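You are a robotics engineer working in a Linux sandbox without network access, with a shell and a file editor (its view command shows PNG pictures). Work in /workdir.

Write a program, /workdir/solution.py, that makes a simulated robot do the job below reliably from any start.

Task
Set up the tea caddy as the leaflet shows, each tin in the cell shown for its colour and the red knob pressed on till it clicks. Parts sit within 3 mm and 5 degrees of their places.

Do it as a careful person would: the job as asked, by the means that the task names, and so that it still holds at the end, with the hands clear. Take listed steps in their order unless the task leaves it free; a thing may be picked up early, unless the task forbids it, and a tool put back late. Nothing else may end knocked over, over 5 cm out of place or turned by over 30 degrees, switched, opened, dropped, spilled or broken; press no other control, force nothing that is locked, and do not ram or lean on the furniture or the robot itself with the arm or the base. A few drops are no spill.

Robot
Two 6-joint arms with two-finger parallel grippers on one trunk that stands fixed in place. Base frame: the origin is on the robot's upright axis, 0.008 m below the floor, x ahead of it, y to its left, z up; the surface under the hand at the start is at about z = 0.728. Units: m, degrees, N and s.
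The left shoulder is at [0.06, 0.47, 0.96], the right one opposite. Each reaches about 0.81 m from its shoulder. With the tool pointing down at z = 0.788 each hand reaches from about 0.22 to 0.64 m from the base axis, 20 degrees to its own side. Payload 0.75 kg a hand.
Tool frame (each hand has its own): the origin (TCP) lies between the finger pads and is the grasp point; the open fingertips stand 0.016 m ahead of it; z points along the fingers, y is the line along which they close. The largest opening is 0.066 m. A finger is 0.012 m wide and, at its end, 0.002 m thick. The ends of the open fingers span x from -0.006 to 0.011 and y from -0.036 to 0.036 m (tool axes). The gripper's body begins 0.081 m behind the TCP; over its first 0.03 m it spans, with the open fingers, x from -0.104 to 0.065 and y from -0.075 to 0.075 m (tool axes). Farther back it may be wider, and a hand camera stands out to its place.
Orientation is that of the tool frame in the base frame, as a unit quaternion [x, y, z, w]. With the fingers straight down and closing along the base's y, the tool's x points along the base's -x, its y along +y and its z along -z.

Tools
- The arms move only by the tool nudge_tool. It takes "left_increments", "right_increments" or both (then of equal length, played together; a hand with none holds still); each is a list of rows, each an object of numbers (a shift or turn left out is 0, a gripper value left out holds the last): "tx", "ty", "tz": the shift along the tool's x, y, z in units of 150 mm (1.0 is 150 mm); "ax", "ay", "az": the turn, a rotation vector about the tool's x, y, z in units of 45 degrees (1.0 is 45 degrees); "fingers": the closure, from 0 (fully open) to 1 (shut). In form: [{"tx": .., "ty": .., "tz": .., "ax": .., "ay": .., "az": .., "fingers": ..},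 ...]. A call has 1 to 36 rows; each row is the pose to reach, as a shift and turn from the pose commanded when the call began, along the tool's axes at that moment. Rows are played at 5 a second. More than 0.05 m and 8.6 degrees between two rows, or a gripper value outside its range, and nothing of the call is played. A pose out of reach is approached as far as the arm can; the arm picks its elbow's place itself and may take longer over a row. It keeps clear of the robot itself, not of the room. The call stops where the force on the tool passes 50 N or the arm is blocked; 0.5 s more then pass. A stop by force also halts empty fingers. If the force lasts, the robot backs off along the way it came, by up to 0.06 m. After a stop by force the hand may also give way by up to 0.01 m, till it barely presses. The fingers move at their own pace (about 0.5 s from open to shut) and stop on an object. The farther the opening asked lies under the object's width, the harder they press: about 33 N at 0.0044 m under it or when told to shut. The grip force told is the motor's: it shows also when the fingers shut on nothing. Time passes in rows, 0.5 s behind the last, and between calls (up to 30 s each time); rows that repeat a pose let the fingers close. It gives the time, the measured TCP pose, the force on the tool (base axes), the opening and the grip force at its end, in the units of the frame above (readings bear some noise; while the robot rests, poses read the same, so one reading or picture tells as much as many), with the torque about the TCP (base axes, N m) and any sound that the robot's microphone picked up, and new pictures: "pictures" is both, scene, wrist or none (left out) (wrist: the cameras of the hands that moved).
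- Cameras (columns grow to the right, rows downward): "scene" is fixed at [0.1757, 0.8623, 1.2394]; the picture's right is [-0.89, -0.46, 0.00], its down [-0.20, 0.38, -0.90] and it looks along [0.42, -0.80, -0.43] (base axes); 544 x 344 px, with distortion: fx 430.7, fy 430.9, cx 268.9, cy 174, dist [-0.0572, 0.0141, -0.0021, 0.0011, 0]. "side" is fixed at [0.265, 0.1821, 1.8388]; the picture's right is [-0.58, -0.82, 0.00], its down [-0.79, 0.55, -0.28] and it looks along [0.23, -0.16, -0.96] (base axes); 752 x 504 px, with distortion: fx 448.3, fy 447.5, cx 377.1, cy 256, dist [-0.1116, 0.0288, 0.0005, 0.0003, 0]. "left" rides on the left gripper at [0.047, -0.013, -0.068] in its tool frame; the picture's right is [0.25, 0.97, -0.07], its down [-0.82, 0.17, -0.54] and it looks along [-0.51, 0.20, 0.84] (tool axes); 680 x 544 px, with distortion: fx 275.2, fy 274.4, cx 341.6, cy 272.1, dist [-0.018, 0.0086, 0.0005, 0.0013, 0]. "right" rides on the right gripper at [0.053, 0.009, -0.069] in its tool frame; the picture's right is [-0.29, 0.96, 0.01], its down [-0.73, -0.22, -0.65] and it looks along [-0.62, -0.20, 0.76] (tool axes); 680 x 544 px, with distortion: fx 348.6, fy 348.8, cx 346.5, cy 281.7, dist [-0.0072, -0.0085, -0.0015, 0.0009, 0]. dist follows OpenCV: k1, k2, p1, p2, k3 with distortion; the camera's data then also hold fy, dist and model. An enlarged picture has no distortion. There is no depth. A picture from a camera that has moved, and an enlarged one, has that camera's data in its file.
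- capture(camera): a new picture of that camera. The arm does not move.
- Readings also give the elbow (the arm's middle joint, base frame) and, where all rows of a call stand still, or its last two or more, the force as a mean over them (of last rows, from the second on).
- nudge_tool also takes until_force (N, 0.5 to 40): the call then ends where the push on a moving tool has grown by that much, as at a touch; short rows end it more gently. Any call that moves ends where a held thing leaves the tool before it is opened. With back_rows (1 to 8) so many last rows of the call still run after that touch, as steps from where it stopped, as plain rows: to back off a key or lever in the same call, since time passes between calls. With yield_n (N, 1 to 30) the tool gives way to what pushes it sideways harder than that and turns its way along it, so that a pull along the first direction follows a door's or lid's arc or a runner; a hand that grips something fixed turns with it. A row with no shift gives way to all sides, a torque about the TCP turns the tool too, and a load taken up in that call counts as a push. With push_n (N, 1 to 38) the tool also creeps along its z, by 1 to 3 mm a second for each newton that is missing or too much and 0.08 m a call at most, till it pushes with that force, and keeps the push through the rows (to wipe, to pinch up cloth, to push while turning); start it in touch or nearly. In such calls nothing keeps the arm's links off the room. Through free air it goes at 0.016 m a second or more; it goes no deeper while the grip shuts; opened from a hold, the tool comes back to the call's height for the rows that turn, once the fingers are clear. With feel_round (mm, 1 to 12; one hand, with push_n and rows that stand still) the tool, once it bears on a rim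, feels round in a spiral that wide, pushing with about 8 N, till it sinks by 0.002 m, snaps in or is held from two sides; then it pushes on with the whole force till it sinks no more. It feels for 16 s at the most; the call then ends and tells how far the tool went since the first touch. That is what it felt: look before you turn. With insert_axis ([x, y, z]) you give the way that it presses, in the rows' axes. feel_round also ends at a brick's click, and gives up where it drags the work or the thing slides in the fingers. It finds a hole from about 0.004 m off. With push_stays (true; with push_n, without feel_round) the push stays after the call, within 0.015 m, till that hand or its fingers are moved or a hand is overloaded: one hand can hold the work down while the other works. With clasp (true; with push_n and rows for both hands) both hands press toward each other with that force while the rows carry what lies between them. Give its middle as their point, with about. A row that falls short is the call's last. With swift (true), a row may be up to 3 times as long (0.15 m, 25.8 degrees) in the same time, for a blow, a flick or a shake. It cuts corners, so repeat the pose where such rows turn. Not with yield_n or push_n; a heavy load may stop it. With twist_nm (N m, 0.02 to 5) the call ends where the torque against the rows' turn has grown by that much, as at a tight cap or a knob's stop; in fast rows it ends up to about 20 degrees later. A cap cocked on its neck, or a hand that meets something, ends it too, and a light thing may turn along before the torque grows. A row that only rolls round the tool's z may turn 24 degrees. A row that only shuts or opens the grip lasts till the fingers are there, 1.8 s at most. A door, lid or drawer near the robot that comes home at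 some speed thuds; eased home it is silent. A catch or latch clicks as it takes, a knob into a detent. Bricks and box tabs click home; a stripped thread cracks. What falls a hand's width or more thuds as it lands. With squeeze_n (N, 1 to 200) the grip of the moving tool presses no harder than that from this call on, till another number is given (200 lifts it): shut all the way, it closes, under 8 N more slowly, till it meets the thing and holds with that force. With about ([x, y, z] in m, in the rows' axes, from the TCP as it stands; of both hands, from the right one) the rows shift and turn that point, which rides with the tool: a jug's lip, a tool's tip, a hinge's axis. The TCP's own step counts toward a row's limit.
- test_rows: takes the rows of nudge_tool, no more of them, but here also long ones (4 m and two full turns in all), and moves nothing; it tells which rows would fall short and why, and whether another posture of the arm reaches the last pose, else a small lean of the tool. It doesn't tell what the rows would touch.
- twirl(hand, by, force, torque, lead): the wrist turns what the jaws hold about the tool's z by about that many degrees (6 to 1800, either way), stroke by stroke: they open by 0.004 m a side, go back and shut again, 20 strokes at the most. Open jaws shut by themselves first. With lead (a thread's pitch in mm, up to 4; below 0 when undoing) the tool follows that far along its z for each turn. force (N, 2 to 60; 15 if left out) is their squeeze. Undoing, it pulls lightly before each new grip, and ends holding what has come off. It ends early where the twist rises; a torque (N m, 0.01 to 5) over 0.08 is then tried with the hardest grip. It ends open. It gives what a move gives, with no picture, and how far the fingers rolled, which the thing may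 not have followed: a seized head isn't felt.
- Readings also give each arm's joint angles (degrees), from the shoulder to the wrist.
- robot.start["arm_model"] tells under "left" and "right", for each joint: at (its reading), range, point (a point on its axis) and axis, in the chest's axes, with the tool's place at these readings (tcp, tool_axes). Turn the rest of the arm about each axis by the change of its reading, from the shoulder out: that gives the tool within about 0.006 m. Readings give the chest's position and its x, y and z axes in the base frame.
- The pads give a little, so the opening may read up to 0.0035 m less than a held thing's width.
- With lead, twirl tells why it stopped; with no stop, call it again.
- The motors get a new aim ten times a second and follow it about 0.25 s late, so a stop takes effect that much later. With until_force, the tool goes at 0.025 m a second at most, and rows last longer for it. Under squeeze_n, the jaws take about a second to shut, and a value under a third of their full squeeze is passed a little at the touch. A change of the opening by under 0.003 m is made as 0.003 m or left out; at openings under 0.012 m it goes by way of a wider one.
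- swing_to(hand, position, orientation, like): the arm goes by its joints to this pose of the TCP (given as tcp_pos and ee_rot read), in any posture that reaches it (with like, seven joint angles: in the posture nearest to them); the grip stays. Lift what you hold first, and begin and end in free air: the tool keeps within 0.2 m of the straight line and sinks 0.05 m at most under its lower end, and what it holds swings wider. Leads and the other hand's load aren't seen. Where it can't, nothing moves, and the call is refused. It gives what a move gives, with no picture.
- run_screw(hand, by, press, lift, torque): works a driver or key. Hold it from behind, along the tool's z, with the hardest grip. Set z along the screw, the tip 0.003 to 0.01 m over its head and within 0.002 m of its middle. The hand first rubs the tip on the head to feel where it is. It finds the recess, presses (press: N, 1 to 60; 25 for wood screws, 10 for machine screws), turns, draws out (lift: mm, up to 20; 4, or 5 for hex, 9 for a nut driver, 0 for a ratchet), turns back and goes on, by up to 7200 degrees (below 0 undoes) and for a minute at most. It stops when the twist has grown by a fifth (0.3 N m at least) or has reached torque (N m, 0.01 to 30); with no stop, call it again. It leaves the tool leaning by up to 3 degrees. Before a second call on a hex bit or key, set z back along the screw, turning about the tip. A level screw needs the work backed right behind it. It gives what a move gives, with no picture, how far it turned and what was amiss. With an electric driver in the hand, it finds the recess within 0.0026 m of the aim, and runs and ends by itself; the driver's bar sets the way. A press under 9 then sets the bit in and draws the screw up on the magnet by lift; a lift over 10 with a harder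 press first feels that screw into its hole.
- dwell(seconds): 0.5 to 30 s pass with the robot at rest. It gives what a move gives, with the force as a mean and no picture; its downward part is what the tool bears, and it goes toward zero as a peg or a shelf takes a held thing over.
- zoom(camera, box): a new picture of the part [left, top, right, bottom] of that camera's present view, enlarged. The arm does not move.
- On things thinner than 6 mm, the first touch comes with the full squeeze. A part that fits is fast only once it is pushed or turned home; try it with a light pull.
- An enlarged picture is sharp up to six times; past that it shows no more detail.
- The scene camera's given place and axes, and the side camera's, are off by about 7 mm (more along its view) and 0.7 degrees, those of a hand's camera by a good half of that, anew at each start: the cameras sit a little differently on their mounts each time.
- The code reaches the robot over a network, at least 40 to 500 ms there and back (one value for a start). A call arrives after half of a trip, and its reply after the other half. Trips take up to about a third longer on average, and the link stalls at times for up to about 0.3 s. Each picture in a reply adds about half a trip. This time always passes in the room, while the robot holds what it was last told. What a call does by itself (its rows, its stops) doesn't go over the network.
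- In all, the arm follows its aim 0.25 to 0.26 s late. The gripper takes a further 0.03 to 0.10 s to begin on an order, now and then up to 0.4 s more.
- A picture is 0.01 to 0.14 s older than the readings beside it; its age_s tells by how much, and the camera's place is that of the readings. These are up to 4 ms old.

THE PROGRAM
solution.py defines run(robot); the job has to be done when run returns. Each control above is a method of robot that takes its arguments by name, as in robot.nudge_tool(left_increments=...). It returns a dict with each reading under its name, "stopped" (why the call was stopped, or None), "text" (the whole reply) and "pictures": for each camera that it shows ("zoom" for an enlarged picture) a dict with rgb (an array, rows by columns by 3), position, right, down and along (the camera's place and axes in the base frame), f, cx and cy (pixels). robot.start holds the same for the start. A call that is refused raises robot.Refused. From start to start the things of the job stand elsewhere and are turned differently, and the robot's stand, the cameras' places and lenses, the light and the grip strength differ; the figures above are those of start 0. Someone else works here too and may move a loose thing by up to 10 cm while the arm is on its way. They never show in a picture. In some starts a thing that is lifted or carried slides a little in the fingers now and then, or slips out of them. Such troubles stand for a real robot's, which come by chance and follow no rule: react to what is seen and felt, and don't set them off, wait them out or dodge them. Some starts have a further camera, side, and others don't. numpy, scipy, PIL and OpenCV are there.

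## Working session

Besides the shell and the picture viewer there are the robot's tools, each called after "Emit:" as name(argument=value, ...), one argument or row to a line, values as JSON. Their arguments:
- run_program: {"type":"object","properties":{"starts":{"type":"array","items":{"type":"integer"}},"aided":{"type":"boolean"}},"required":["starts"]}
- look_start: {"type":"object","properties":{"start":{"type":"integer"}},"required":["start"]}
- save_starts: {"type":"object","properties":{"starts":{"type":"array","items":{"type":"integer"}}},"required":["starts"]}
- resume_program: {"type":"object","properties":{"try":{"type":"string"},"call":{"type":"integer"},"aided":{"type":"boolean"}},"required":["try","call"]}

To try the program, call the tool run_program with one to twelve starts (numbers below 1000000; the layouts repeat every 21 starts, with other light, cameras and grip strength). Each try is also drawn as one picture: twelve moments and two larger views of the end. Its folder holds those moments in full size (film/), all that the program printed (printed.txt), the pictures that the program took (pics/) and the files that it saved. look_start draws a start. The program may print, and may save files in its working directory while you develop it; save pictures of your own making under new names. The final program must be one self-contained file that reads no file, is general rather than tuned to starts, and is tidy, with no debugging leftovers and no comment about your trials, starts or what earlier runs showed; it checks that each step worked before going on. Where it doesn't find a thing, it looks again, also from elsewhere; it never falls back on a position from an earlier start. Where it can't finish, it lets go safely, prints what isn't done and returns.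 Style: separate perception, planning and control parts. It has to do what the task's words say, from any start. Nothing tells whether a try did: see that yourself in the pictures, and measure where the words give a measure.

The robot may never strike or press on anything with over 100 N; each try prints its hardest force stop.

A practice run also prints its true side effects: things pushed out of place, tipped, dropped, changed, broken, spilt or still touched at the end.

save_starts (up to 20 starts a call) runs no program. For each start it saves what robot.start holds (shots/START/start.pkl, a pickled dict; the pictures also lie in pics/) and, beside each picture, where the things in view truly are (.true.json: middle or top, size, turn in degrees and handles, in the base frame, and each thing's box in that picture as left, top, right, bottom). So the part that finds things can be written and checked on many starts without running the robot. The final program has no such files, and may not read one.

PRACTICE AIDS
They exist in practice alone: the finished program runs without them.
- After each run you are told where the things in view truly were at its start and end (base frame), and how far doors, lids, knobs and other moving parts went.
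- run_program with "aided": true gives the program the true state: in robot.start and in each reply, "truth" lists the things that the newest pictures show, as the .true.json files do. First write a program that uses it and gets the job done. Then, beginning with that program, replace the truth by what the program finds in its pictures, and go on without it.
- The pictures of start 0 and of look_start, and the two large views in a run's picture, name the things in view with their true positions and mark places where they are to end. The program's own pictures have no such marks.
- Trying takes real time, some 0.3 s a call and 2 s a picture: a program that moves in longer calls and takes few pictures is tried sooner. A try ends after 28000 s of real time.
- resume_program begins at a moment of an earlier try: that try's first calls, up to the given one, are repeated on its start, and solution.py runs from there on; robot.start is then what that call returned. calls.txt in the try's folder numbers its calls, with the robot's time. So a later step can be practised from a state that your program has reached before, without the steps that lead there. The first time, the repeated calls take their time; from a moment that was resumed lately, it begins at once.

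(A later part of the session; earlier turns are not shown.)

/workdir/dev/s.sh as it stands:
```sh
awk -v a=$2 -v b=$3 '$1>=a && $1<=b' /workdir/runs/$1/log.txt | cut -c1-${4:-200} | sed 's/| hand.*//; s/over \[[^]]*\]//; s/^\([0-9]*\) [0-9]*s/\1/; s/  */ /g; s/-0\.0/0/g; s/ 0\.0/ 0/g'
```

Emit:
run_program(
  starts=[105,106,108,110,111,113,114,117,119,120,122,124],
  aided=true,
)

```text
start 105: the program ran to its end; ended at 1236 s after 837 calls; force stops 0; side effects: none; picture: runs/033_start105/film.png
truly, at the start (base frame, m): tea caddy middle [0.593, -0.031, 0.812], turned -86.0 degrees; short divider middle [0.392, 0.352, 0.76], turned -93.0 degrees; short divider middle [0.435, 0.35, 0.76], turned -93.0 degrees; short divider middle [0.477, 0.348, 0.76], turned -93.0 degrees; long divider middle [0.52, 0.346, 0.76], turned -93.0 degrees; tea menu card middle [0.562, 0.344, 0.798], turned -93.0 degrees; assam tea tin middle [0.436, -0.408, 0.774], turned -80.0 degrees; green tea tin middle [0.694, -0.243, 0.774], turned -101.0 degrees; chamomile tea tin middle [0.569, -0.23, 0.774], turned -109.0 degrees; mint tea tin middle [0.544, -0.38, 0.774], turned -92.0 degrees; rooibos tea tin middle [0.514, -0.31, 0.774], turned -72.0 degrees; berry tea tin middle [0.353, -0.251, 0.774], turned -64.0 degrees; jasmine tea tin middle [0.63, -0.431, 0.774], turned -91.0 degrees; chai tea tin middle [0.68, -0.339, 0.774], turned -92.0 degrees; caddy handle middle [0.407, 0.02, 0.754], turned 167.0 degrees; handle knob middle [0.484, -0.215, 0.739], turned -127.0 degrees
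truly, at the end (base frame, m): tea caddy middle [0.279, 0.041, 0.812], turned -90.0 degrees; short divider middle [0.272, -0.028, 0.76], turned 0.0 degrees; short divider middle [0.273, 0.041, 0.76], turned 0.0 degrees; short divider middle [0.273, 0.11, 0.76], turned 180.0 degrees; long divider middle [0.273, 0.04, 0.76], turned 90.0 degrees; tea menu card middle [0.354, 0.04, 0.821], turned -90.0 degrees; assam tea tin middle [0.24, 0.144, 0.782], turned -50.0 degrees; green tea tin middle [0.239, 0.075, 0.782], turned -116.0 degrees; chamomile tea tin middle [0.239, 0.007, 0.782], turned -96.0 degrees; mint tea tin middle [0.238, -0.063, 0.782], turned -152.0 degrees; rooibos tea tin middle [0.307, 0.144, 0.782], turned -12.0 degrees; berry tea tin middle [0.307, 0.075, 0.782], turned 115.0 degrees; jasmine tea tin middle [0.307, 0.006, 0.782], turned -62.0 degrees; chai tea tin middle [0.308, -0.064, 0.782], turned 134.0 degrees; caddy handle middle [0.272, 0.037, 0.871], turned 180.0 degrees; handle knob middle [0.273, 0.21, 0.871], turned 0.0 degrees
DONE 833 JUDGE n=16 worst black tin 1.7 tinbelief 0.9

start 106: the program ran to its end; ended at 1126 s after 816 calls; force stops 0; side effects: none; picture: runs/033_start106/film.png
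truly, at the start (base frame, m): tea caddy middle [0.593, 0.037, 0.805], turned -91.0 degrees; short divider middle [0.523, 0.42, 0.754], turned -117.0 degrees; short divider middle [0.561, 0.4, 0.754], turned -117.0 degrees; short divider middle [0.599, 0.381, 0.754], turned -117.0 degrees; long divider middle [0.637, 0.362, 0.754], turned -117.0 degrees; tea menu card middle [0.674, 0.342, 0.791], turned -117.0 degrees; assam tea tin middle [0.357, -0.154, 0.767], turned -141.0 degrees; green tea tin middle [0.743, -0.331, 0.767], turned -86.0 degrees; chamomile tea tin middle [0.618, -0.352, 0.767], turned -73.0 degrees; mint tea tin middle [0.415, -0.393, 0.767], turned -149.0 degrees; rooibos tea tin middle [0.672, -0.25, 0.767], turned -117.0 degrees; berry tea tin middle [0.578, -0.204, 0.767], turned -79.0 degrees; jasmine tea tin middle [0.587, -0.277, 0.767], turned -167.0 degrees; chai tea tin middle [0.717, -0.165, 0.767], turned -96.0 degrees; caddy handle middle [0.435, 0.049, 0.747], turned 11.0 degrees; handle knob middle [0.492, -0.157, 0.733], turned -127.0 degrees
truly, at the end (base frame, m): tea caddy middle [0.286, 0.019, 0.805], turned -90.0 degrees; short divider middle [0.279, -0.051, 0.754], turned 0.0 degrees; short divider middle [0.279, 0.019, 0.754], turned 180.0 degrees; short divider middle [0.28, 0.088, 0.754], turned 0.0 degrees; long divider middle [0.28, 0.018, 0.754], turned -90.0 degrees; tea menu card middle [0.36, 0.019, 0.815], turned -91.0 degrees; assam tea tin middle [0.246, 0.122, 0.775], turned -140.0 degrees; green tea tin middle [0.245, 0.053, 0.775], turned 5.0 degrees; chamomile tea tin middle [0.245, -0.016, 0.775], turned -44.0 degrees; mint tea tin middle [0.244, -0.084, 0.775], turned 151.0 degrees; rooibos tea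 tin middle [0.315, 0.121, 0.775], turned -87.0 degrees; berry tea tin middle [0.314, 0.052, 0.775], turned -109.0 degrees; jasmine tea tin middle [0.314, -0.015, 0.775], turned -152.0 degrees; chai tea tin middle [0.313, -0.085, 0.775], turned 39.0 degrees; caddy handle middle [0.278, 0.015, 0.864], turned 0.0 degrees; handle knob middle [0.28, 0.188, 0.864], turned -1.0 degrees
DONE 812 JUDGE n=16 worst rod 4.4 tinbelief 1.1

start 108: the program ran to its end; ended at 215 s after 116 calls; force stops 0; side effects: none; picture: runs/033_start108/film.png
truly, at the start (base frame, m): tea caddy middle [0.598, 0.059, 0.79], turned -105.0 degrees; short divider middle [0.495, 0.379, 0.745], turned -82.0 degrees; short divider middle [0.533, 0.378, 0.745], turned -82.0 degrees; short divider middle [0.568, 0.4, 0.745], turned -82.0 degrees; long divider middle [0.607, 0.388, 0.745], turned -82.0 degrees; tea menu card middle [0.644, 0.393, 0.778], turned -82.0 degrees; assam tea tin middle [0.612, -0.118, 0.757], turned -117.0 degrees; green tea tin middle [0.391, -0.284, 0.757], turned -118.0 degrees; chamomile tea tin middle [0.484, -0.338, 0.757], turned -111.0 degrees; mint tea tin middle [0.523, -0.252, 0.757], turned -150.0 degrees; rooibos tea tin middle [0.471, -0.094, 0.757], turned -99.0 degrees; berry tea tin middle [0.613, -0.269, 0.757], turned -126.0 degrees; jasmine tea tin middle [0.637, -0.378, 0.757], turned -136.0 degrees; chai tea tin middle [0.344, -0.161, 0.757], turned -119.0 degrees; caddy handle middle [0.463, 0.111, 0.739], turned -7.0 degrees; handle knob middle [0.434, -0.161, 0.727], turned -106.0 degrees
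truly, at the end (base frame, m): tea caddy middle [0.341, -0.015, 0.79], turned -89.0 degrees; short divider middle [0.339, 0.222, 0.737], turned -180.0 degrees; short divider middle [0.533, 0.378, 0.745], turned -82.0 degrees; short divider middle [0.568, 0.4, 0.745], turned -82.0 degrees; long divider middle [0.607, 0.388, 0.745], turned -82.0 degrees; tea menu card middle [0.644, 0.393, 0.778], turned -82.0 degrees; assam tea tin middle [0.612, -0.118, 0.757], turned -117.0 degrees; green tea tin middle [0.391, -0.284, 0.757], turned -118.0 degrees; chamomile tea tin middle [0.484, -0.338, 0.757], turned -111.0 degrees; mint tea tin middle [0.523, -0.252, 0.757], turned -150.0 degrees; rooibos tea tin middle [0.471, -0.094, 0.757], turned -99.0 degrees; berry tea tin middle [0.613, -0.269, 0.757], turned -126.0 degrees; jasmine tea tin middle [0.637, -0.378, 0.757], turned -136.0 degrees; chai tea tin middle [0.445, -0.458, 0.757], turned -164.0 degrees; caddy handle middle [0.463, 0.111, 0.739], turned -7.0 degrees; handle knob middle [0.434, -0.161, 0.727], turned -106.0 degrees
95  caddy unseen. track<track_held<align<insert<sl| 101 no free way for the right hand. travel<hover<reach_for<pick<slid| 101 no free way for the right hand. travel<hover<reach_for<pick<slid| 101 no free way for the right hand. travel<hover<reach_for<pick<slid| 101 no free way for the right hand. travel<hover<reach_for<pick<slid| 101 no free way for the right hand. travel<hover<reach_for<pick<slid| 101 no free way for the right hand. travel<hover<reach_for<pick<slid| 101 no free way for the right hand. travel<hover<reach_for<pick<slid| 101 no free way for the right hand. travel<hover<reach_for<pick<slid| 101 no free way for the right hand. travel<hover<reach_for<pick<slid| GAVE UP JUDGE n=1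 worst caddy 0.0

start 110: the program ran to its end; ended at 1174 s after 840 calls; force stops 0; side effects: none; picture: runs/033_start110/film.png
truly, at the start (base frame, m): tea caddy middle [0.595, 0.037, 0.805], turned -85.0 degrees; short divider middle [0.477, 0.41, 0.756], turned -97.0 degrees; short divider middle [0.516, 0.405, 0.756], turned -97.0 degrees; short divider middle [0.556, 0.395, 0.756], turned -96.0 degrees; long divider middle [0.596, 0.392, 0.756], turned -98.0 degrees; tea menu card middle [0.636, 0.39, 0.792], turned -97.0 degrees; assam tea tin middle [0.576, -0.336, 0.768], turned -106.0 degrees; green tea tin middle [0.69, -0.16, 0.768], turned -83.0 degrees; chamomile tea tin middle [0.703, -0.347, 0.768], turned -98.0 degrees; mint tea tin middle [0.605, -0.151, 0.768], turned -124.0 degrees; rooibos tea tin middle [0.52, -0.19, 0.768], turned -90.0 degrees; berry tea tin middle [0.47, -0.251, 0.768], turned -32.0 degrees; jasmine tea tin middle [0.385, -0.266, 0.768], turned -161.0 degrees; chai tea tin middle [0.542, -0.263, 0.768], turned -109.0 degrees; caddy handle middle [0.432, 0.097, 0.75], turned -2.0 degrees; handle knob middle [0.397, -0.116, 0.736], turned -109.0 degrees
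truly, at the end (base frame, m): tea caddy middle [0.284, 0.024, 0.805], turned -90.0 degrees; short divider middle [0.28, -0.042, 0.756], turned -179.0 degrees; short divider middle [0.278, 0.024, 0.756], turned 1.0 degrees; short divider middle [0.278, 0.089, 0.756], turned 1.0 degrees; long divider middle [0.278, 0.024, 0.756], turned 91.0 degrees; tea menu card middle [0.356, 0.025, 0.814], turned -90.0 degrees; assam tea tin middle [0.246, 0.121, 0.777], turned -165.0 degrees; green tea tin middle [0.247, 0.056, 0.777], turned -37.0 degrees; chamomile tea tin middle [0.247, -0.008, 0.777], turned -158.0 degrees; mint tea tin middle [0.247, -0.075, 0.777], turned 148.0 degrees; rooibos tea tin middle [0.31, 0.122, 0.777], turned -59.0 degrees; berry tea tin middle [0.312, 0.057, 0.777], turned -31.0 degrees; jasmine tea tin middle [0.312, -0.009, 0.777], turned -161.0 degrees; chai tea tin middle [0.313, -0.073, 0.777], turned 132.0 degrees; caddy handle middle [0.278, 0.02, 0.86], turned -180.0 degrees; handle knob middle [0.277, 0.184, 0.86], turned 0.0 degrees
DONE 836 JUDGE n=16 worst card 1.5 tinbelief 0.6

start 111: the program ran to its end; ended at 1394 s after 855 calls; force stops 0; side effects: none; picture: runs/033_start111/film.png
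truly, at the start (base frame, m): tea caddy middle [0.565, -0.02, 0.805], turned -99.0 degrees; short divider middle [0.404, 0.379, 0.759], turned -117.0 degrees; short divider middle [0.439, 0.362, 0.759], turned -117.0 degrees; short divider middle [0.473, 0.344, 0.759], turned -117.0 degrees; long divider middle [0.508, 0.327, 0.759], turned -117.0 degrees; tea menu card middle [0.542, 0.31, 0.793], turned -117.0 degrees; assam tea tin middle [0.347, -0.175, 0.771], turned -133.0 degrees; green tea tin middle [0.63, -0.3, 0.771], turned -49.0 degrees; chamomile tea tin middle [0.712, -0.195, 0.771], turned -31.0 degrees; mint tea tin middle [0.525, -0.331, 0.771], turned -112.0 degrees; rooibos tea tin middle [0.649, -0.236, 0.771], turned -80.0 degrees; berry tea tin middle [0.613, -0.376, 0.771], turned -86.0 degrees; jasmine tea tin middle [0.454, -0.314, 0.771], turned -98.0 degrees; chai tea tin middle [0.724, -0.335, 0.771], turned -79.0 degrees; caddy handle middle [0.432, 0.038, 0.753], turned -7.0 degrees; handle knob middle [0.398, -0.194, 0.74], turned -94.0 degrees
truly, at the end (base frame, m): tea caddy middle [0.287, 0.019, 0.805], turned -90.0 degrees; short divider middle [0.282, -0.043, 0.759], turned 0.0 degrees; short divider middle [0.282, 0.02, 0.759], turned -180.0 degrees; short divider middle [0.282, 0.082, 0.759], turned 0.0 degrees; long divider middle [0.282, 0.02, 0.759], turned 90.0 degrees; tea menu card middle [0.354, 0.021, 0.814], turned -90.0 degrees; assam tea tin middle [0.251, 0.113, 0.778], turned 62.0 degrees; green tea tin middle [0.25, 0.05, 0.778], turned -18.0 degrees; chamomile tea tin middle [0.25, -0.012, 0.778], turned 32.0 degrees; mint tea tin middle [0.251, -0.075, 0.778], turned -170.0 degrees; rooibos tea tin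 middle [0.313, 0.114, 0.778], turned 12.0 degrees; berry tea tin middle [0.314, 0.053, 0.778], turned -71.0 degrees; jasmine tea tin middle [0.314, -0.011, 0.778], turned 97.0 degrees; chai tea tin middle [0.314, -0.074, 0.778], turned 56.0 degrees; caddy handle middle [0.281, 0.016, 0.859], turned -180.0 degrees; handle knob middle [0.281, 0.173, 0.859], turned 0.0 degrees
297  orange tin unseen. track<size_up<reach_for<pick<fet| 316 DROP play<follow<travel<hover<fetch<l| 365 DROP play<follow<travel<hover<fetch<l| DONE 851 JUDGE n=16 worst purple tin 2.3 tinbelief 0.7

start 113: the program ran to its end; ended at 1415 s after 896 calls; force stops 0; side effects: none; picture: runs/033_start113/film.png
truly, at the start (base frame, m): tea caddy middle [0.622, 0.097, 0.792], turned -103.0 degrees; short divider middle [0.49, 0.427, 0.742], turned -106.0 degrees; short divider middle [0.53, 0.42, 0.742], turned -106.0 degrees; short divider middle [0.57, 0.409, 0.742], turned -106.0 degrees; long divider middle [0.609, 0.397, 0.742], turned -106.0 degrees; tea menu card middle [0.648, 0.386, 0.779], turned -106.0 degrees; assam tea tin middle [0.635, -0.176, 0.755], turned -114.0 degrees; green tea tin middle [0.561, -0.371, 0.755], turned -126.0 degrees; chamomile tea tin middle [0.431, -0.365, 0.755], turned -81.0 degrees; mint tea tin middle [0.433, -0.249, 0.755], turned -101.0 degrees; rooibos tea tin middle [0.725, -0.152, 0.755], turned -72.0 degrees; berry tea tin middle [0.737, -0.247, 0.755], turned -76.0 degrees; jasmine tea tin middle [0.549, -0.249, 0.755], turned -123.0 degrees; chai tea tin middle [0.624, -0.247, 0.755], turned -89.0 degrees; caddy handle middle [0.468, 0.136, 0.736], turned 177.0 degrees; handle knob middle [0.57, -0.154, 0.722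], turned -85.0 degrees
truly, at the end (base frame, m): tea caddy middle [0.305, 0.026, 0.792], turned -90.0 degrees; short divider middle [0.299, -0.04, 0.742], turned -180.0 degrees; short divider middle [0.299, 0.026, 0.742], turned -180.0 degrees; short divider middle [0.299, 0.093, 0.742], turned 0.0 degrees; long divider middle [0.299, 0.026, 0.742], turned 90.0 degrees; tea menu card middle [0.376, 0.025, 0.801], turned -90.0 degrees; assam tea tin middle [0.266, 0.126, 0.763], turned -84.0 degrees; green tea tin middle [0.265, 0.059, 0.763], turned -96.0 degrees; chamomile tea tin middle [0.266, -0.008, 0.763], turned -51.0 degrees; mint tea tin middle [0.266, -0.073, 0.763], turned -170.0 degrees; rooibos tea tin middle [0.333, 0.126, 0.763], turned 17.0 degrees; berry tea tin middle [0.331, 0.06, 0.763], turned -62.0 degrees; jasmine tea tin middle [0.333, -0.006, 0.763], turned -118.0 degrees; chai tea tin middle [0.332, -0.073, 0.763], turned 167.0 degrees; caddy handle middle [0.298, 0.022, 0.849], turned -180.0 degrees; handle knob middle [0.298, 0.189, 0.849], turned 0.0 degrees
60 DROP play<follow<carry<bring_caddy<pr| 691  rod unseen. track<size_up<reach_for<pick<sli| DONE 892 JUDGE n=16 worst card 1.7 tinbelief 0.9

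start 114: the program ran to its end; ended at 1101 s after 714 calls; force stops 0; side effects: none; picture: runs/033_start114/film.png
truly, at the start (base frame, m): tea caddy middle [0.579, -0.058, 0.797], turned -88.0 degrees; short divider middle [0.513, 0.28, 0.746], turned -74.0 degrees; short divider middle [0.554, 0.291, 0.746], turned -74.0 degrees; short divider middle [0.594, 0.303, 0.746], turned -74.0 degrees; long divider middle [0.634, 0.315, 0.746], turned -74.0 degrees; tea menu card middle [0.675, 0.326, 0.783], turned -74.0 degrees; assam tea tin middle [0.403, -0.461, 0.759], turned -131.0 degrees; green tea tin middle [0.663, -0.379, 0.759], turned -148.0 degrees; chamomile tea tin middle [0.36, -0.304, 0.759], turned -60.0 degrees; mint tea tin middle [0.569, -0.262, 0.759], turned -103.0 degrees; rooibos tea tin middle [0.444, -0.201, 0.759], turned -94.0 degrees; berry tea tin middle [0.487, -0.465, 0.759], turned -81.0 degrees; jasmine tea tin middle [0.72, -0.225, 0.759], turned -110.0 degrees; chai tea tin middle [0.52, -0.361, 0.759], turned -109.0 degrees; caddy handle middle [0.418, 0.016, 0.739], turned -169.0 degrees; handle knob middle [0.434, -0.285, 0.725], turned -94.0 degrees
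truly, at the end (base frame, m): tea caddy middle [0.275, 0.0, 0.797], turned -90.0 degrees; short divider middle [0.268, -0.069, 0.746], turned 180.0 degrees; short divider middle [0.269, 0.0, 0.746], turned 0.0 degrees; short divider middle [0.269, 0.068, 0.746], turned 180.0 degrees; long divider middle [0.269, 0.0, 0.746], turned -90.0 degrees; tea menu card middle [0.351, -0.002, 0.806], turned -90.0 degrees; assam tea tin middle [0.237, 0.102, 0.767], turned 65.0 degrees; green tea tin middle [0.235, 0.035, 0.767], turned -13.0 degrees; chamomile tea tin middle [0.235, -0.034, 0.767], turned -45.0 degrees; mint tea tin middle [0.235, -0.102, 0.767], turned -163.0 degrees; rooibos tea tin middle [0.305, 0.103, 0.767], turned -64.0 degrees; berry tea tin middle [0.304, 0.033, 0.767], turned -50.0 degrees; jasmine tea tin middle [0.303, -0.035, 0.767], turned -110.0 degrees; chai tea tin middle [0.303, -0.103, 0.767], turned 146.0 degrees; caddy handle middle [0.268, -0.004, 0.855], turned 180.0 degrees; handle knob middle [0.27, 0.167, 0.855], turned 179.0 degrees
37  caddy unseen. track<size_up<reach_for<carry<br| DONE 710 JUDGE n=16 worst card 2.5 tinbelief 1.2

start 117: the program ran to its end; ended at 1610 s after 842 calls; force stops 0; side effects: none; picture: runs/033_start117/film.png
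truly, at the start (base frame, m): tea caddy middle [0.597, -0.041, 0.808], turned -93.0 degrees; short divider middle [0.448, 0.277, 0.756], turned -79.0 degrees; short divider middle [0.49, 0.285, 0.756], turned -79.0 degrees; short divider middle [0.532, 0.293, 0.756], turned -79.0 degrees; long divider middle [0.574, 0.3, 0.756], turned -79.0 degrees; tea menu card middle [0.616, 0.308, 0.794], turned -79.0 degrees; assam tea tin middle [0.501, -0.354, 0.77], turned -121.0 degrees; green tea tin middle [0.492, -0.47, 0.77], turned -83.0 degrees; chamomile tea tin middle [0.487, -0.268, 0.77], turned -84.0 degrees; mint tea tin middle [0.698, -0.383, 0.77], turned -106.0 degrees; rooibos tea tin middle [0.299, -0.291, 0.77], turned -77.0 degrees; berry tea tin middle [0.627, -0.272, 0.77], turned -113.0 degrees; jasmine tea tin middle [0.408, -0.341, 0.77], turned -135.0 degrees; chai tea tin middle [0.738, -0.315, 0.77], turned -96.0 degrees; caddy handle middle [0.418, 0.001, 0.75], turned 171.0 degrees; handle knob middle [0.428, -0.228, 0.736], turned -87.0 degrees
truly, at the end (base frame, m): tea caddy middle [0.285, 0.018, 0.808], turned -91.0 degrees; short divider middle [0.277, -0.051, 0.756], turned 179.0 degrees; short divider middle [0.279, 0.018, 0.756], turned -1.0 degrees; short divider middle [0.28, 0.088, 0.756], turned -1.0 degrees; long divider middle [0.278, 0.019, 0.756], turned -91.0 degrees; tea menu card middle [0.359, 0.016, 0.818], turned -91.0 degrees; assam tea tin middle [0.245, 0.123, 0.778], turned -60.0 degrees; green tea tin middle [0.245, 0.053, 0.778], turned -8.0 degrees; chamomile tea tin middle [0.244, -0.015, 0.778], turned -70.0 degrees; mint tea tin middle [0.242, -0.084, 0.778], turned -122.0 degrees; rooibos tea tin middle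 [0.316, 0.123, 0.778], turned 102.0 degrees; berry tea tin middle [0.315, 0.052, 0.778], turned -99.0 degrees; jasmine tea tin middle [0.314, -0.016, 0.778], turned -120.0 degrees; chai tea tin middle [0.312, -0.086, 0.778], turned 39.0 degrees; caddy handle middle [0.278, 0.015, 0.868], turned 179.0 degrees; handle knob middle [0.282, 0.189, 0.868], turned -1.0 degrees
205  long divider unseen. track<track_held<align<insert<sl| DONE 838 JUDGE n=16 worst knob 2.2 tinbelief 1.3

start 119: the program ran to its end; ended at 1065 s after 780 calls; force stops 0; side effects: none; picture: runs/033_start119/film.png
truly, at the start (base frame, m): tea caddy middle [0.588, -0.034, 0.805], turned -101.0 degrees; short divider middle [0.4, 0.203, 0.759], turned -64.0 degrees; short divider middle [0.432, 0.226, 0.759], turned -64.0 degrees; short divider middle [0.466, 0.243, 0.759], turned -64.0 degrees; long divider middle [0.501, 0.26, 0.759], turned -64.0 degrees; tea menu card middle [0.535, 0.276, 0.793], turned -64.0 degrees; assam tea tin middle [0.385, -0.289, 0.771], turned -103.0 degrees; green tea tin middle [0.627, -0.341, 0.771], turned -106.0 degrees; chamomile tea tin middle [0.354, -0.346, 0.771], turned -105.0 degrees; mint tea tin middle [0.621, -0.273, 0.771], turned -126.0 degrees; rooibos tea tin middle [0.648, -0.453, 0.771], turned -114.0 degrees; berry tea tin middle [0.499, -0.358, 0.771], turned -79.0 degrees; jasmine tea tin middle [0.53, -0.294, 0.771], turned -102.0 degrees; chai tea tin middle [0.56, -0.453, 0.771], turned -107.0 degrees; caddy handle middle [0.412, -0.065, 0.753], turned 172.0 degrees; handle knob middle [0.528, -0.212, 0.74], turned -84.0 degrees
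truly, at the end (base frame, m): tea caddy middle [0.28, 0.022, 0.805], turned -90.0 degrees; short divider middle [0.275, -0.04, 0.759], turned -180.0 degrees; short divider middle [0.275, 0.022, 0.759], turned 0.0 degrees; short divider middle [0.274, 0.084, 0.759], turned 0.0 degrees; long divider middle [0.274, 0.022, 0.759], turned -90.0 degrees; tea menu card middle [0.345, 0.021, 0.814], turned -90.0 degrees; assam tea tin middle [0.244, 0.117, 0.778], turned 99.0 degrees; green tea tin middle [0.243, 0.053, 0.778], turned -106.0 degrees; chamomile tea tin middle [0.244, -0.009, 0.778], turned -90.0 degrees; mint tea tin middle [0.244, -0.071, 0.778], turned 174.0 degrees; rooibos tea tin middle [0.305, 0.116, 0.778], turned -72.0 degrees; berry tea tin middle [0.306, 0.054, 0.778], turned 117.0 degrees; jasmine tea tin middle [0.306, -0.009, 0.778], turned 88.0 degrees; chai tea tin middle [0.306, -0.071, 0.778], turned 167.0 degrees; caddy handle middle [0.274, 0.019, 0.859], turned -180.0 degrees; handle knob middle [0.273, 0.175, 0.859], turned 0.0 degrees
DONE 776 JUDGE n=16 worst red tin 2.4 tinbelief 1.4

start 120: the program ran to its end; ended at 368 s after 163 calls; force stops 1, the hardest at 56 N; side effects: none; picture: runs/033_start120/film.png
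truly, at the start (base frame, m): tea caddy middle [0.566, -0.054, 0.797], turned -88.0 degrees; short divider middle [0.376, 0.236, 0.746], turned -71.0 degrees; short divider middle [0.416, 0.25, 0.746], turned -71.0 degrees; short divider middle [0.456, 0.264, 0.746], turned -71.0 degrees; long divider middle [0.496, 0.278, 0.746], turned -71.0 degrees; tea menu card middle [0.536, 0.291, 0.783], turned -71.0 degrees; assam tea tin middle [0.27, -0.369, 0.759], turned -112.0 degrees; green tea tin middle [0.352, -0.31, 0.759], turned -117.0 degrees; chamomile tea tin middle [0.48, -0.374, 0.759], turned -105.0 degrees; mint tea tin middle [0.709, -0.309, 0.759], turned -138.0 degrees; rooibos tea tin middle [0.519, -0.26, 0.759], turned -72.0 degrees; berry tea tin middle [0.675, -0.421, 0.759], turned -79.0 degrees; jasmine tea tin middle [0.597, -0.311, 0.759], turned -127.0 degrees; chai tea tin middle [0.582, -0.511, 0.759], turned -102.0 degrees; caddy handle middle [0.425, -0.041, 0.739], turned 170.0 degrees; handle knob middle [0.357, -0.233, 0.725], turned -119.0 degrees
truly, at the end (base frame, m): tea caddy middle [0.268, -0.009, 0.797], turned -91.0 degrees; short divider middle [0.376, 0.236, 0.746], turned -71.0 degrees; short divider middle [0.416, 0.25, 0.746], turned -71.0 degrees; short divider middle [0.456, 0.264, 0.746], turned -71.0 degrees; long divider middle [0.496, 0.278, 0.746], turned -71.0 degrees; tea menu card middle [0.536, 0.291, 0.783], turned -71.0 degrees; assam tea tin middle [0.27, -0.369, 0.759], turned -112.0 degrees; green tea tin middle [0.352, -0.31, 0.759], turned -117.0 degrees; chamomile tea tin middle [0.48, -0.374, 0.759], turned -105.0 degrees; mint tea tin middle [0.709, -0.309, 0.759], turned -138.0 degrees;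 rooibos tea tin middle [0.519, -0.26, 0.759], turned -72.0 degrees; berry tea tin middle [0.675, -0.421, 0.759], turned -79.0 degrees; jasmine tea tin middle [0.597, -0.311, 0.759], turned -127.0 degrees; chai tea tin middle [0.582, -0.511, 0.759], turned -102.0 degrees; caddy handle middle [0.398, -0.037, 0.739], turned -166.0 degrees; handle knob middle [0.357, -0.233, 0.725], turned -119.0 degrees
61 stopped in row 11 (left hand): the force on the tool passed its limit at 56 N (th play<carry<bring_caddy<prepare| 64 stopped in row 9 (right hand): the arm was blocked; the commanded pose is now the play<follow<travel<look_from<ret| 66 DROP play<follow<travel<look_from<ret| 85 something is in the left hand's way. settle<reach_for<pick<fetch<slot| 97 something is in the left hand's way. settle<reach_for<pick<fetch<slot| 109 something is in the left hand's way. settle<reach_for<pick<fetch<slot| 121 something is in the left hand's way. settle<reach_for<pick<fetch<slot| 133 something is in the left hand's way. settle<reach_for<pick<fetch<slot| 145 something is in the left hand's way. settle<reach_for<pick<fetch<slot| 157 something is in the left hand's way. settle<reach_for<pick<fetch<slot| GAVE UP JUDGE n=1 worst caddy 0.0

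start 122: the program ran to its end; ended at 1062 s after 755 calls; force stops 0; side effects: none; picture: runs/033_start122/film.png
truly, at the start (base frame, m): tea caddy middle [0.582, -0.119, 0.805], turned -118.0 degrees; short divider middle [0.437, 0.273, 0.757], turned -95.0 degrees; short divider middle [0.476, 0.27, 0.757], turned -95.0 degrees; short divider middle [0.515, 0.267, 0.757], turned -95.0 degrees; long divider middle [0.554, 0.264, 0.757], turned -95.0 degrees; tea menu card middle [0.594, 0.261, 0.792], turned -95.0 degrees; assam tea tin middle [0.595, -0.309, 0.77], turned -99.0 degrees; green tea tin middle [0.712, -0.264, 0.77], turned -77.0 degrees; chamomile tea tin middle [0.615, -0.503, 0.77], turned -54.0 degrees; mint tea tin middle [0.337, -0.354, 0.77], turned -122.0 degrees; rooibos tea tin middle [0.374, -0.521, 0.77], turned -76.0 degrees; berry tea tin middle [0.48, -0.386, 0.77], turned -64.0 degrees; jasmine tea tin middle [0.671, -0.424, 0.77], turned -81.0 degrees; chai tea tin middle [0.565, -0.394, 0.77], turned -105.0 degrees; caddy handle middle [0.422, 0.0, 0.745], turned 153.0 degrees; handle knob middle [0.306, -0.22, 0.738], turned -117.0 degrees
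truly, at the end (base frame, m): tea caddy middle [0.29, 0.039, 0.805], turned -90.0 degrees; short divider middle [0.284, -0.025, 0.757], turned 0.0 degrees; short divider middle [0.284, 0.039, 0.757], turned 0.0 degrees; short divider middle [0.283, 0.103, 0.757], turned -179.0 degrees; long divider middle [0.284, 0.039, 0.757], turned 90.0 degrees; tea menu card middle [0.361, 0.038, 0.814], turned -90.0 degrees; assam tea tin middle [0.25, 0.134, 0.778], turned -159.0 degrees; green tea tin middle [0.252, 0.07, 0.778], turned -17.0 degrees; chamomile tea tin middle [0.253, 0.006, 0.778], turned -9.0 degrees; mint tea tin middle [0.253, -0.057, 0.778], turned 163.0 degrees; rooibos tea tin middle [0.315, 0.135, 0.778], turned 164.0 degrees; berry tea tin middle [0.317, 0.071, 0.778], turned 132.0 degrees; jasmine tea tin middle [0.317, 0.008, 0.778], turned -50.0 degrees; chai tea tin middle [0.317, -0.058, 0.778], turned 150.0 degrees; caddy handle middle [0.283, 0.035, 0.86], turned -179.0 degrees; handle knob middle [0.282, 0.195, 0.86], turned -179.0 degrees
320  purple tin unseen. track<size_up<reach_for<pick<fet| DONE 751 JUDGE n=16 worst card 2.9 tinbelief 0.6

start 124: the program ran to its end; ended at 1449 s after 831 calls; force stops 0; side effects: none; picture: runs/033_start124/film.png
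truly, at the start (base frame, m): tea caddy middle [0.572, -0.029, 0.796], turned -95.0 degrees; short divider middle [0.417, 0.301, 0.75], turned -114.0 degrees; short divider middle [0.455, 0.298, 0.75], turned -114.0 degrees; short divider middle [0.49, 0.282, 0.75], turned -114.0 degrees; long divider middle [0.524, 0.267, 0.75], turned -114.0 degrees; tea menu card middle [0.558, 0.252, 0.783], turned -114.0 degrees; assam tea tin middle [0.744, -0.302, 0.762], turned -92.0 degrees; green tea tin middle [0.571, -0.458, 0.762], turned -139.0 degrees; chamomile tea tin middle [0.643, -0.437, 0.762], turned -32.0 degrees; mint tea tin middle [0.398, -0.338, 0.762], turned -95.0 degrees; rooibos tea tin middle [0.687, -0.161, 0.762], turned -73.0 degrees; berry tea tin middle [0.62, -0.247, 0.762], turned -38.0 degrees; jasmine tea tin middle [0.296, -0.3, 0.762], turned -113.0 degrees; chai tea tin middle [0.532, -0.336, 0.762], turned -114.0 degrees; caddy handle middle [0.415, -0.02, 0.744], turned -172.0 degrees; handle knob middle [0.466, -0.291, 0.732], turned -81.0 degrees
truly, at the end (base frame, m): tea caddy middle [0.277, 0.024, 0.796], turned -89.0 degrees; short divider middle [0.273, -0.037, 0.75], turned 1.0 degrees; short divider middle [0.272, 0.024, 0.75], turned -179.0 degrees; short divider middle [0.271, 0.085, 0.75], turned 1.0 degrees; long divider middle [0.271, 0.025, 0.75], turned -89.0 degrees; tea menu card middle [0.343, 0.025, 0.804], turned -89.0 degrees; assam tea tin middle [0.24, 0.116, 0.769], turned 103.0 degrees; green tea tin middle [0.241, 0.053, 0.769], turned -94.0 degrees; chamomile tea tin middle [0.243, -0.005, 0.769], turned 11.0 degrees; mint tea tin middle [0.243, -0.068, 0.769], turned -155.0 degrees; rooibos tea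 tin middle [0.301, 0.115, 0.769], turned -57.0 degrees; berry tea tin middle [0.303, 0.054, 0.769], turned -23.0 degrees; jasmine tea tin middle [0.303, -0.004, 0.769], turned 66.0 degrees; chai tea tin middle [0.304, -0.068, 0.769], turned 141.0 degrees; caddy handle middle [0.271, 0.021, 0.848], turned -179.0 degrees; handle knob middle [0.268, 0.173, 0.848], turned 1.0 degrees
397  red tin unseen. track<size_up<reach_for<pick<fet| DONE 827 JUDGE n=16 worst rod 2.5 tinbelief 0.9
```

View /workdir/runs/033_start120/film.png

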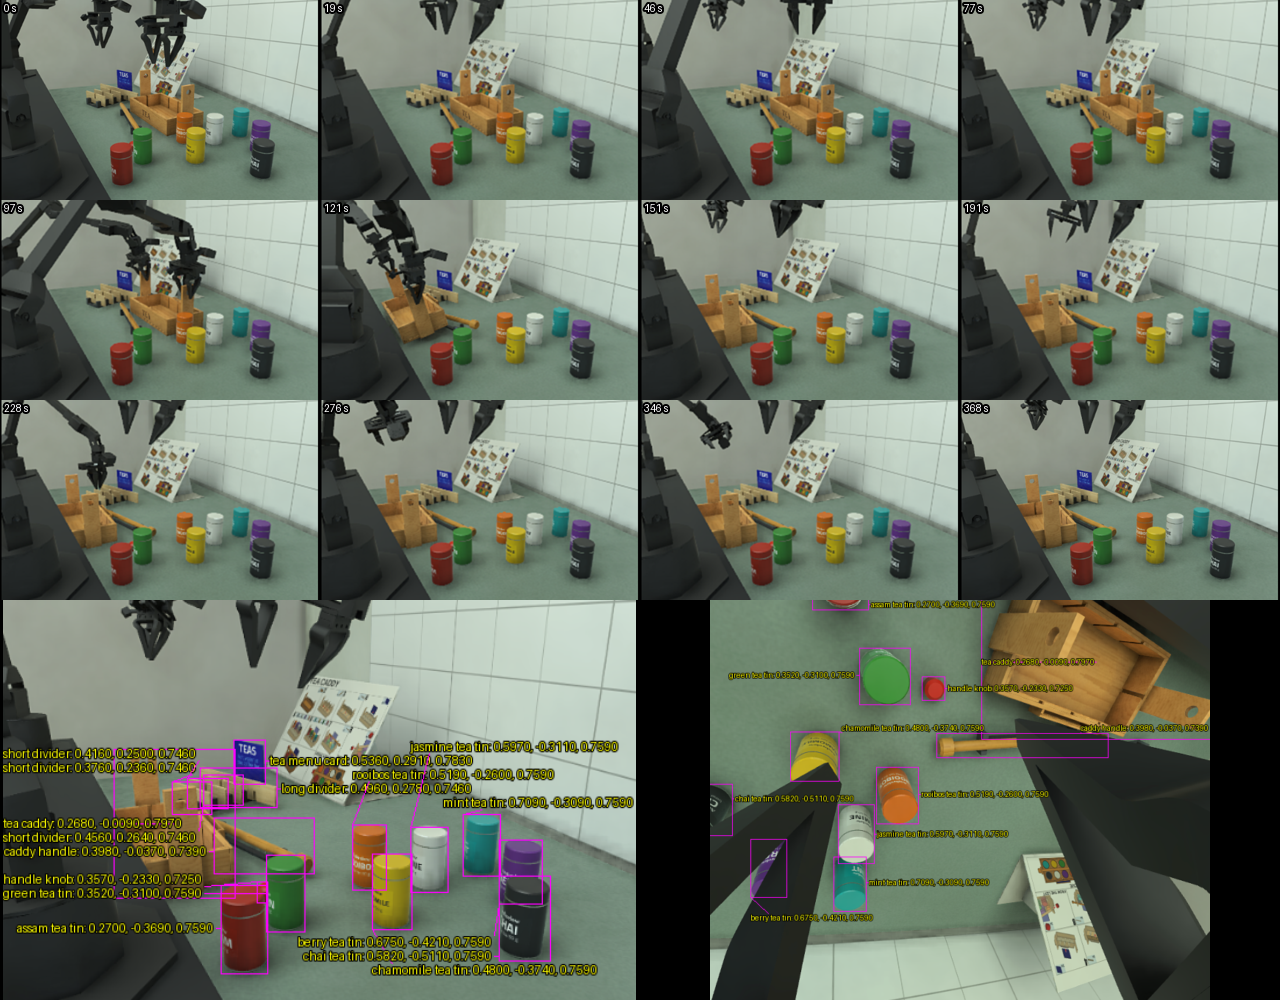

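```bash
cd /workdir && bash dev/s.sh 033_start120 30 86 230 | grep -v "found"
```

```text
30 . travel r 13 [312.7 -181.0 1143.9] w 66.1 F [0.3 0.9 -1.0]
32 . travel r 7 [359.5 -251.7 1041.1] w 48.1 F [2.9 2.2 1.5]
34 . travel r 6 [341.6 -331.9 1056.7] w 48.1 F [-2.3 -1.2 -1.4]
35 CHECKPOINT 1
35 CARRY caddy
36 . travel l 13 [527.1 90.5 905.3] w 35.1 F [-4.9 3.9 0.5]
37 fit size_up | caddy 110 0.86 [-0.9 -1.1 0 0 0 0] 
38 . settle l 2 [528.1 93.6 899.1] w 35.1 F [4.1 -4.9 0.3]
39 . settle l 2 [529.4 92.1 902.6] w 35.1 F [0.4 0.3 -1.4]
39 settle 2 [0.1 -1.0 -1.4] [0.0 0.1 0]
40 . settle l 10 [549.1 93.5 854.2] w 35.1 F [-5.2 3.6 0.3]
40 settle 1 [0.2 -0.3 1.5] [0.2 -0.1 -0.2]
41 fit reach_for | caddy 113 0.88 [0.2 0.7 0 0 0 0] 
42 . settle l 2 [549.4 93.0 853.2] w 35.1 F [-4.8 4.7 0]
42 settle 1 [-0.2 -0.5 0.6] [0.2 0 0]
43 . travel r 12 [554.3 -206.5 909.8] w 35.1 F [-4.8 -1.7 -0.8]
44 fit size_up | caddy 99 0.88 [0.5 -0.7 -0.5 0 0.2 0.1] 
45 . settle r 2 [555.3 -209.0 905.4] w 35.1 F [0.7 -0.1 0.7]
45 settle 1 [0.1 -0.6 -1.1] [0.1 0 0.4]
46 . settle r 10 [561.3 -208.0 852.6] w 35.1 F [-0.1 0.2 0.8]
46 settle 1 [-0.6 0.2 0.7] [0.1 0.1 0.2]
47 fit reach_for | caddy 104 0.83 [0.1 0.5 0 0 0 0.1] 
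48 . settle r 2 [564.0 -208.2 852.0] w 35.1 F [-5.3 -2.7 0.2]
49 . settle r 2 [562.2 -209.1 849.3] w 35.1 F [4.1 2.0 -0.1]
50 . settle r 2 [562.0 -208.8 849.3] w 35.1 F [4.4 1.8 -1.0]
51 . settle r 2 [561.2 -208.4 849.5] w 35.1 F [6.3 2.9 -0.8]
52 . settle r 2 [562.8 -208.0 850.8] w 35.1 F [1.2 -0.2 -1.6]
52 settle 5 [0.2 0.4 -1.1] [-0.1 0.1 -0.1]
53 . grip l 2 [550.0 93.6 852.8] w 10.4 F [-5.0 3.2 0.9]
53 . grip r 2 [563.2 -207.8 851.2] w 10.4 F [0.6 0.9 0.1]
54 . carry l 5 [549.8 93.1 897.5] w 11.0 F [1.2 -0.9 -4.1]
54 . carry r 5 [559.5 -209.7 888.0] w 10.7 F [1.4 0.4 -8.0]
55 . carry l 2 [551.6 95.3 900.8] w 11.0 F [6.3 -5.2 -2.3]
55 . carry r 2 [560.9 -207.6 895.4] w 11.0 F [1.1 1.2 -6.7]
56 . carry l 11 [426.5 129.3 913.2] w 10.7 F [2.3 -2.3 -1.0]
56 . carry r 11 [431.3 -173.8 906.2] w 11.0 F [4.7 4.1 -6.8]
57 . carry l 13 [276.8 172.1 905.5] w 11.0 F [1.8 -2.1 -1.7]
57 . carry r 13 [277.5 -131.5 904.0] w 11.3 F [2.2 4.1 -6.2]
58 . carry l 5 [273.0 165.2 878.7] w 8.7 F [-11.2 10.3 40.4]
58 . carry r 5 [277.7 -136.8 866.5] w 10.7 F [-5.2 -12.3 12.9]
59 !! ['stops so far: 1, the hardest at 56 N', 'stopped in row 11 (left hand): the force on the tool passed its limit at 56 N (the readings are from after the stop); the commanded pose is now the measured one'] [0.2768, 0.170
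60 !! ['stops so far: 1, the hardest at 56 N'] [0.2767, 0.1701, 0.8779] [0.2799, -0.1307, 0.8573]
61 !! ['stops so far: 1, the hardest at 56 N'] [0.2766, 0.1701, 0.878] [0.2798, -0.1307, 0.8574]
61 PRINT 61 Trouble: stopped in row 11 (left hand): the force on the tool passed its limit at 56 N (th play<carry<bring_caddy<prepare
61 RECOVER short divider
62 !! ['stops so far: 1, the hardest at 56 N'] [0.2753, 0.1696, 0.8779] [0.275, -0.1318, 0.8692]
62 . move_by r 4 [275.4 -138.1 868.0] w 10.4 F [1.0 3.1 -7.5]
62 REVIEW short divider
63 !! ['stops so far: 2, the hardest at 56 N', 'stopped in row 9 (right hand): the arm was blocked; the commanded pose is now the measured one'] [0.2669, 0.1286, 0.9001] [0.2973, -0.1673, 0.9577]
64 !! ['stops so far: 2, the hardest at 56 N'] [0.2671, 0.1287, 0.9001] [0.2972, -0.1673, 0.9573]
64 PRINT 64 Trouble: stopped in row 9 (right hand): the arm was blocked; the commanded pose is now the play<follow<travel<look_from<ret
64 RECOVER short divider
64 REVIEW short divider
65 !! ['stops so far: 2, the hardest at 56 N', 'stopped in row 5 (right hand): the held thing left the tool; the commanded pose is now the measured one'] [0.2654, 0.1323, 0.8956] [0.3315, -0.2334, 1.0021]
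66 !! ['stops so far: 2, the hardest at 56 N'] [0.2653, 0.1332, 0.8951] [0.3319, -0.2339, 1.0024]
66 PRINT 66 Trouble: DROP play<follow<travel<look_from<ret
66 RECOVER short divider
66 REVIEW short divider
67 !! ['stops so far: 2, the hardest at 56 N'] [0.2652, 0.1333, 0.8951] [0.344, -0.3302, 1.0608]
67 . travel r 5 [340.0 -335.0 1059.8] w 0 F [1.4 0.4 -1.1]
67 WATCH left
68 !! ['stops so far: 2, the hardest at 56 N'] [0.2662, 0.19, 1.0174] [0.3435, -0.3302, 1.0613]
68 . travel l 9 [265.7 186.7 1018.1] w 65.8 F [1.0 -1.6 -0.1]
69 WATCH left
70 !! ['stops so far: 2, the hardest at 56 N'] [0.4679, 0.2638, 1.0064] [0.3435, -0.3302, 1.0613]
70 . travel l 16 [466.3 260.5 1001.5] w 65.8 F [-3.4 1.0 -0.6]
71 WATCH left
72 !! ['stops so far: 2, the hardest at 56 N'] [0.4212, 0.1288, 1.0291] [0.3435, -0.3302, 1.0613]
72 . travel l 9 [420.3 125.3 1026.5] w 65.8 F [-4.8 4.3 -1.2]
73 gone ['caddy', 'rod'] of 3
74 !! ['stops so far: 2, the hardest at 56 N'] [0.3377, 0.3164, 1.0511] [0.3435, -0.3302, 1.0613]
74 . travel l 19 [338.3 315.9 1048.2] w 65.8 F [3.5 -0.3 0.5]
74 WATCH right
75 !! ['stops so far: 2, the hardest at 56 N'] [0.3376, 0.3166, 1.0514] [0.319, 0.1016, 0.9893]
75 . travel r 17 [314.4 99.3 982.8] w 65.5 F [-3.4 -3.6 0.4]
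76 WATCH right
77 !! ['stops so far: 2, the hardest at 56 N'] [0.3376, 0.3166, 1.0514] [0.288, 0532, 1.1642]
77 . travel r 8 [287.7 49.0 1156.8] w 65.5 F [-0.7 0.1 -0.9]
78 WATCH right
79 !! ['stops so far: 2, the hardest at 56 N'] [0.3376, 0.3166, 1.0514] [0.4183, 0135, 1.1513]
79 . travel r 13 [415.1 11.7 1143.7] w 65.5 F [4.7 3.8 1.0]
80 gone ['rod'] of 2
80 SLOT_IN short divider
81 !! ['stops so far: 2, the hardest at 56 N'] [0.3787, 0.1736, 0.8182] [0.4182, 0135, 1.1514]
81 . travel l 11 [377.9 170.6 816.7] w 13.3 F [-1.8 1.8 1.3]
82 fit size_up | short divider 51 0.82 [0.5 -0.3 0.6 0.5 0.1 0.1] 
83 !! ['stops so far: 2, the hardest at 56 N'] [0.3824, 0.1782, 0.8173] [0.4182, 0135, 1.1514]
83 . settle l 9 [381.5 175.1 815.5] w 13.3 F [2.5 -1.4 -0.9]
84 !! ['stops so far: 2, the hardest at 56 N'] [0.3827, 0.1835, 0.8181] [0.4182, 0135, 1.1515]
84 . settle l 8 [381.9 180.4 816.3] w 13.3 F [3.1 -3.5 -1.3]
85 !! ['stops so far: 2, the hardest at 56 N'] [0.3723, 0.1376, 0.8333] [0.4182, 0135, 1.1515]
85 . ease l 6 [370.7 134.5 831.3] w 13.3 F [-2.1 1.4 -1.4]
85 PRINT 85 Trouble: something is in the left hand's way. settle<reach_for<pick<fetch<slot
85 RECOVER short divider
85 REVIEW short divider
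86 !! ['stops so far: 2, the hardest at 56 N'] [0.3721, 0.1374, 0.8334] [0.3422, -0.3288, 1.061]
86 . travel r 20 [338.2 -333.6 1060.0] w 65.5 F [3.3 0 0.7]
86 WATCH left
```

```bash
cd /workdir && grep -H "JUDGE card\|SEATED card" runs/03[0-3]_*/log.txt | sed 's/runs.//; s/.log.txt:[0-9]* [0-9]*s//' | cut -c1-110 | paste - - | sed 's/\t[^ ]*//' | head -30; bash dev/s.sh 033_start113 54 70 170 | grep -v "stops so"
```

```text
030_start1 SEATED card [-0.5 -0.1 -1.2 0.1 -0.1 0.1] JUDGE card true [-0.6 -0.4 -0.0] belief [-0.6 -0.2 -1.2]
030_start10 SEATED card [-0.2 -0.1 -0.7 -1.3 0.1 0.4] JUDGE card true [0.2 -0.1 -0.4] belief [-0.1 1.2 -0.7]
030_start12 SEATED card [0.8 -0.0 -1.3 -1.3 -0.1 0.3] JUDGE card true [1.1 -0.0 0.5] belief [0.6 1.3 -1.3]
030_start14 SEATED card [0.4 -0.5 1.1 1.9 -0.2 0.1] JUDGE card true [0.6 -1.7 0.2] belief [0.2 -2.3 1.1]
030_start16 SEATED card [-0.1 0.0 -0.9 -1.5 -0.3 0.4] JUDGE card true [-0.2 1.5 -0.3] belief [-0.4 1.4 -0.9]
030_start18 SEATED card [0.7 0.1 -0.6 0.2 -0.0 -0.5] JUDGE card true [0.9 -0.3 0.5] belief [0.7 -0.1 -0.6]
030_start19 SEATED card [-0.8 -0.2 0.7 0.5 -0.3 0.3] JUDGE card true [-0.4 -0.7 -0.1] belief [-1.1 -0.6 0.7]
030_start3 SEATED card [-0.3 -0.4 -0.7 1.5 -0.2 0.3] JUDGE card true [1.0 0.7 0.3] belief [-0.5 -1.7 -0.7]
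031_start10 SEATED card [0.1 -0.2 0.1 0.3 -0.0 0.1] JUDGE card true [-0.1 -0.3 -0.4] belief [0.1 -0.5 0.1]
031_start11 SEATED card [-0.1 -0.2 -1.2 0.1 -0.1 0.4] JUDGE card true [-0.4 0.8 0.2] belief [-0.2 -0.3 -1.2]
031_start13 SEATED card [-0.5 -0.3 0.3 0.6 -0.3 0.2] JUDGE card true [-0.2 2.4 0.1] belief [-0.8 -0.9 0.2]
031_start2 SEATED card [-0.1 0.1 -1.1 -0.1 -0.2 -0.3] JUDGE card true [-0.4 -0.5 0.4] belief [-0.3 0.2 -1.1]
031_start7 SEATED card [1.0 0.0 -1.2 -1.4 -0.1 0.4] JUDGE card true [1.2 -1.4 -0.5] belief [0.9 1.3 -1.2]
032_start11 SEATED card [0.3 -0.7 -1.2 1.6 -0.0 0.3] JUDGE card true [0.7 -2.0 0.3] belief [0.3 -2.4 -1.2]
032_start16 SEATED card [0.1 -0.7 -1.2 1.4 0.1 0.3] JUDGE card true [1.0 -1.0 -0.2] belief [0.1 -2.1 -1.2]
032_start18 SEATED card [-0.4 -0.5 -1.1 0.1 -0.2 0.3] JUDGE card true [-0.6 0.3 -0.0] belief [-0.6 -0.6 -1.1]
032_start2 SEATED card [0.8 0.4 -1.4 -0.1 -0.3 0.1] JUDGE card true [1.3 -0.3 0.4] belief [0.5 0.5 -1.4]
032_start4 SEATED card [0.0 0.4 -1.1 0.2 0.0 -0.2] JUDGE card true [0.8 -0.8 0.5] belief [0.0 0.2 -1.1]
032_start7 SEATED card [-0.7 -0.2 -1.4 0.0 -0.0 0.3] JUDGE card true [-0.7 0.1 -0.4] belief [-0.7 -0.2 -1.4]
033_start105 SEATED card [0.1 -0.1 -1.1 -0.0 -0.0 0.2] JUDGE card true [0.4 0.6 -0.3] belief [0.1 -0.1 -1.1]
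033_start106 SEATED card [-1.2 -0.1 -1.4 0.2 -0.2 0.4] JUDGE card true [-1.0 -0.1 -0.0] belief [-1.4 -0.4 -1.4]
033_start110 SEATED card [-0.2 0.1 -1.4 -1.4 -0.3 0.4] JUDGE card true [-0.6 1.4 0.1] belief [-0.4 1.4 -1.4]
033_start111 SEATED card [-0.8 -0.1 0.7 0.6 -0.4 -0.0] JUDGE card true [-1.2 -0.9 -0.3] belief [-1.1 -0.7 0.7]
033_start113 SEATED card [0.7 -0.5 -1.4 -0.0 -0.1 0.0] JUDGE card true [1.5 -0.8 -0.1] belief [0.6 -0.4 -1.4]
033_start114 SEATED card [0.3 1.0 -1.1 -1.4 0.0 -0.5] JUDGE card true [0.9 2.3 -0.7] belief [0.3 2.5 -1.1]
033_start117 SEATED card [0.5 -0.6 -1.4 0.1 -0.1 0.2] JUDGE card true [0.9 -0.2 0.6] belief [0.4 -0.7 -1.4]
033_start119 SEATED card [0.6 0.0 -1.0 0.0 -0.0 0.0] JUDGE card true [1.1 -1.8 0.1] belief [0.6 -0.0 -1.0]
033_start122 SEATED card [0.6 -0.4 0.4 0.6 -0.3 0.2] JUDGE card true [1.6 2.4 0.2] belief [0.3 -0.9 0.4]
033_start124 SEATED card [1.3 0.6 0.4 0.6 -0.3 0.4] JUDGE card true [0.5 0.5 0.1] belief [1.1 -0.0 0.4]
54 . carry l 38 [644.2 238.0 845.6] w 10.0 F [-7.3 1.9 1.6]
54 LET_GO left
55 . grip l 2 [647.2 243.8 843.3] w 34.0 F [-4.4 2.1 0]
57 . move_by l 8 [629.1 250.7 891.5] w 34.0 F [6.6 -3.6 -1.0]
57 LET_GO right
58 . grip r 2 [503.3 -77.3 898.8] w 65.9 F [-1.0 -0.9 -1.3]
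60 . move_by r 8 [498.1 -108.7 941.7] w 65.9 F [4.9 2.5 -0.4]
60 PRINT 60 Trouble: DROP play<follow<carry<bring_caddy<pr
60 RECOVER short divider
60 REVIEW short divider
61 . travel r 22 [340.9 -332.1 1054.6] w 65.9 F [2.7 0.5 1.1]
61 WATCH left
62 . travel l 11 [448.4 332.5 1002.4] w 65.9 F [3.7 -2.3 1.2]
63 WATCH left
64 . travel l 8 [386.4 436.5 1004.0] w 65.9 F [2.8 -0.7 0.7]
65 WATCH left
66 . travel l 9 [439.5 538.7 987.4] w 65.9 F [-1.5 -1.9 0.2]
67 gone ['rod'] of 3
67 found rod [455.0 152.9 736.0] [-59.3 80.5 54.7]
67 CARRY caddy
68 . travel l 19 [624.9 235.7 893.6] w 34.0 F [1.1 1.3 1.6]
69 fit size_up | caddy 110 0.83 [-1.4 -3.1 0.8 0 -0.1 0] 
70 . settle l 3 [626.4 244.0 890.1] w 34.0 F [6.5 -2.7 -0.5]
```

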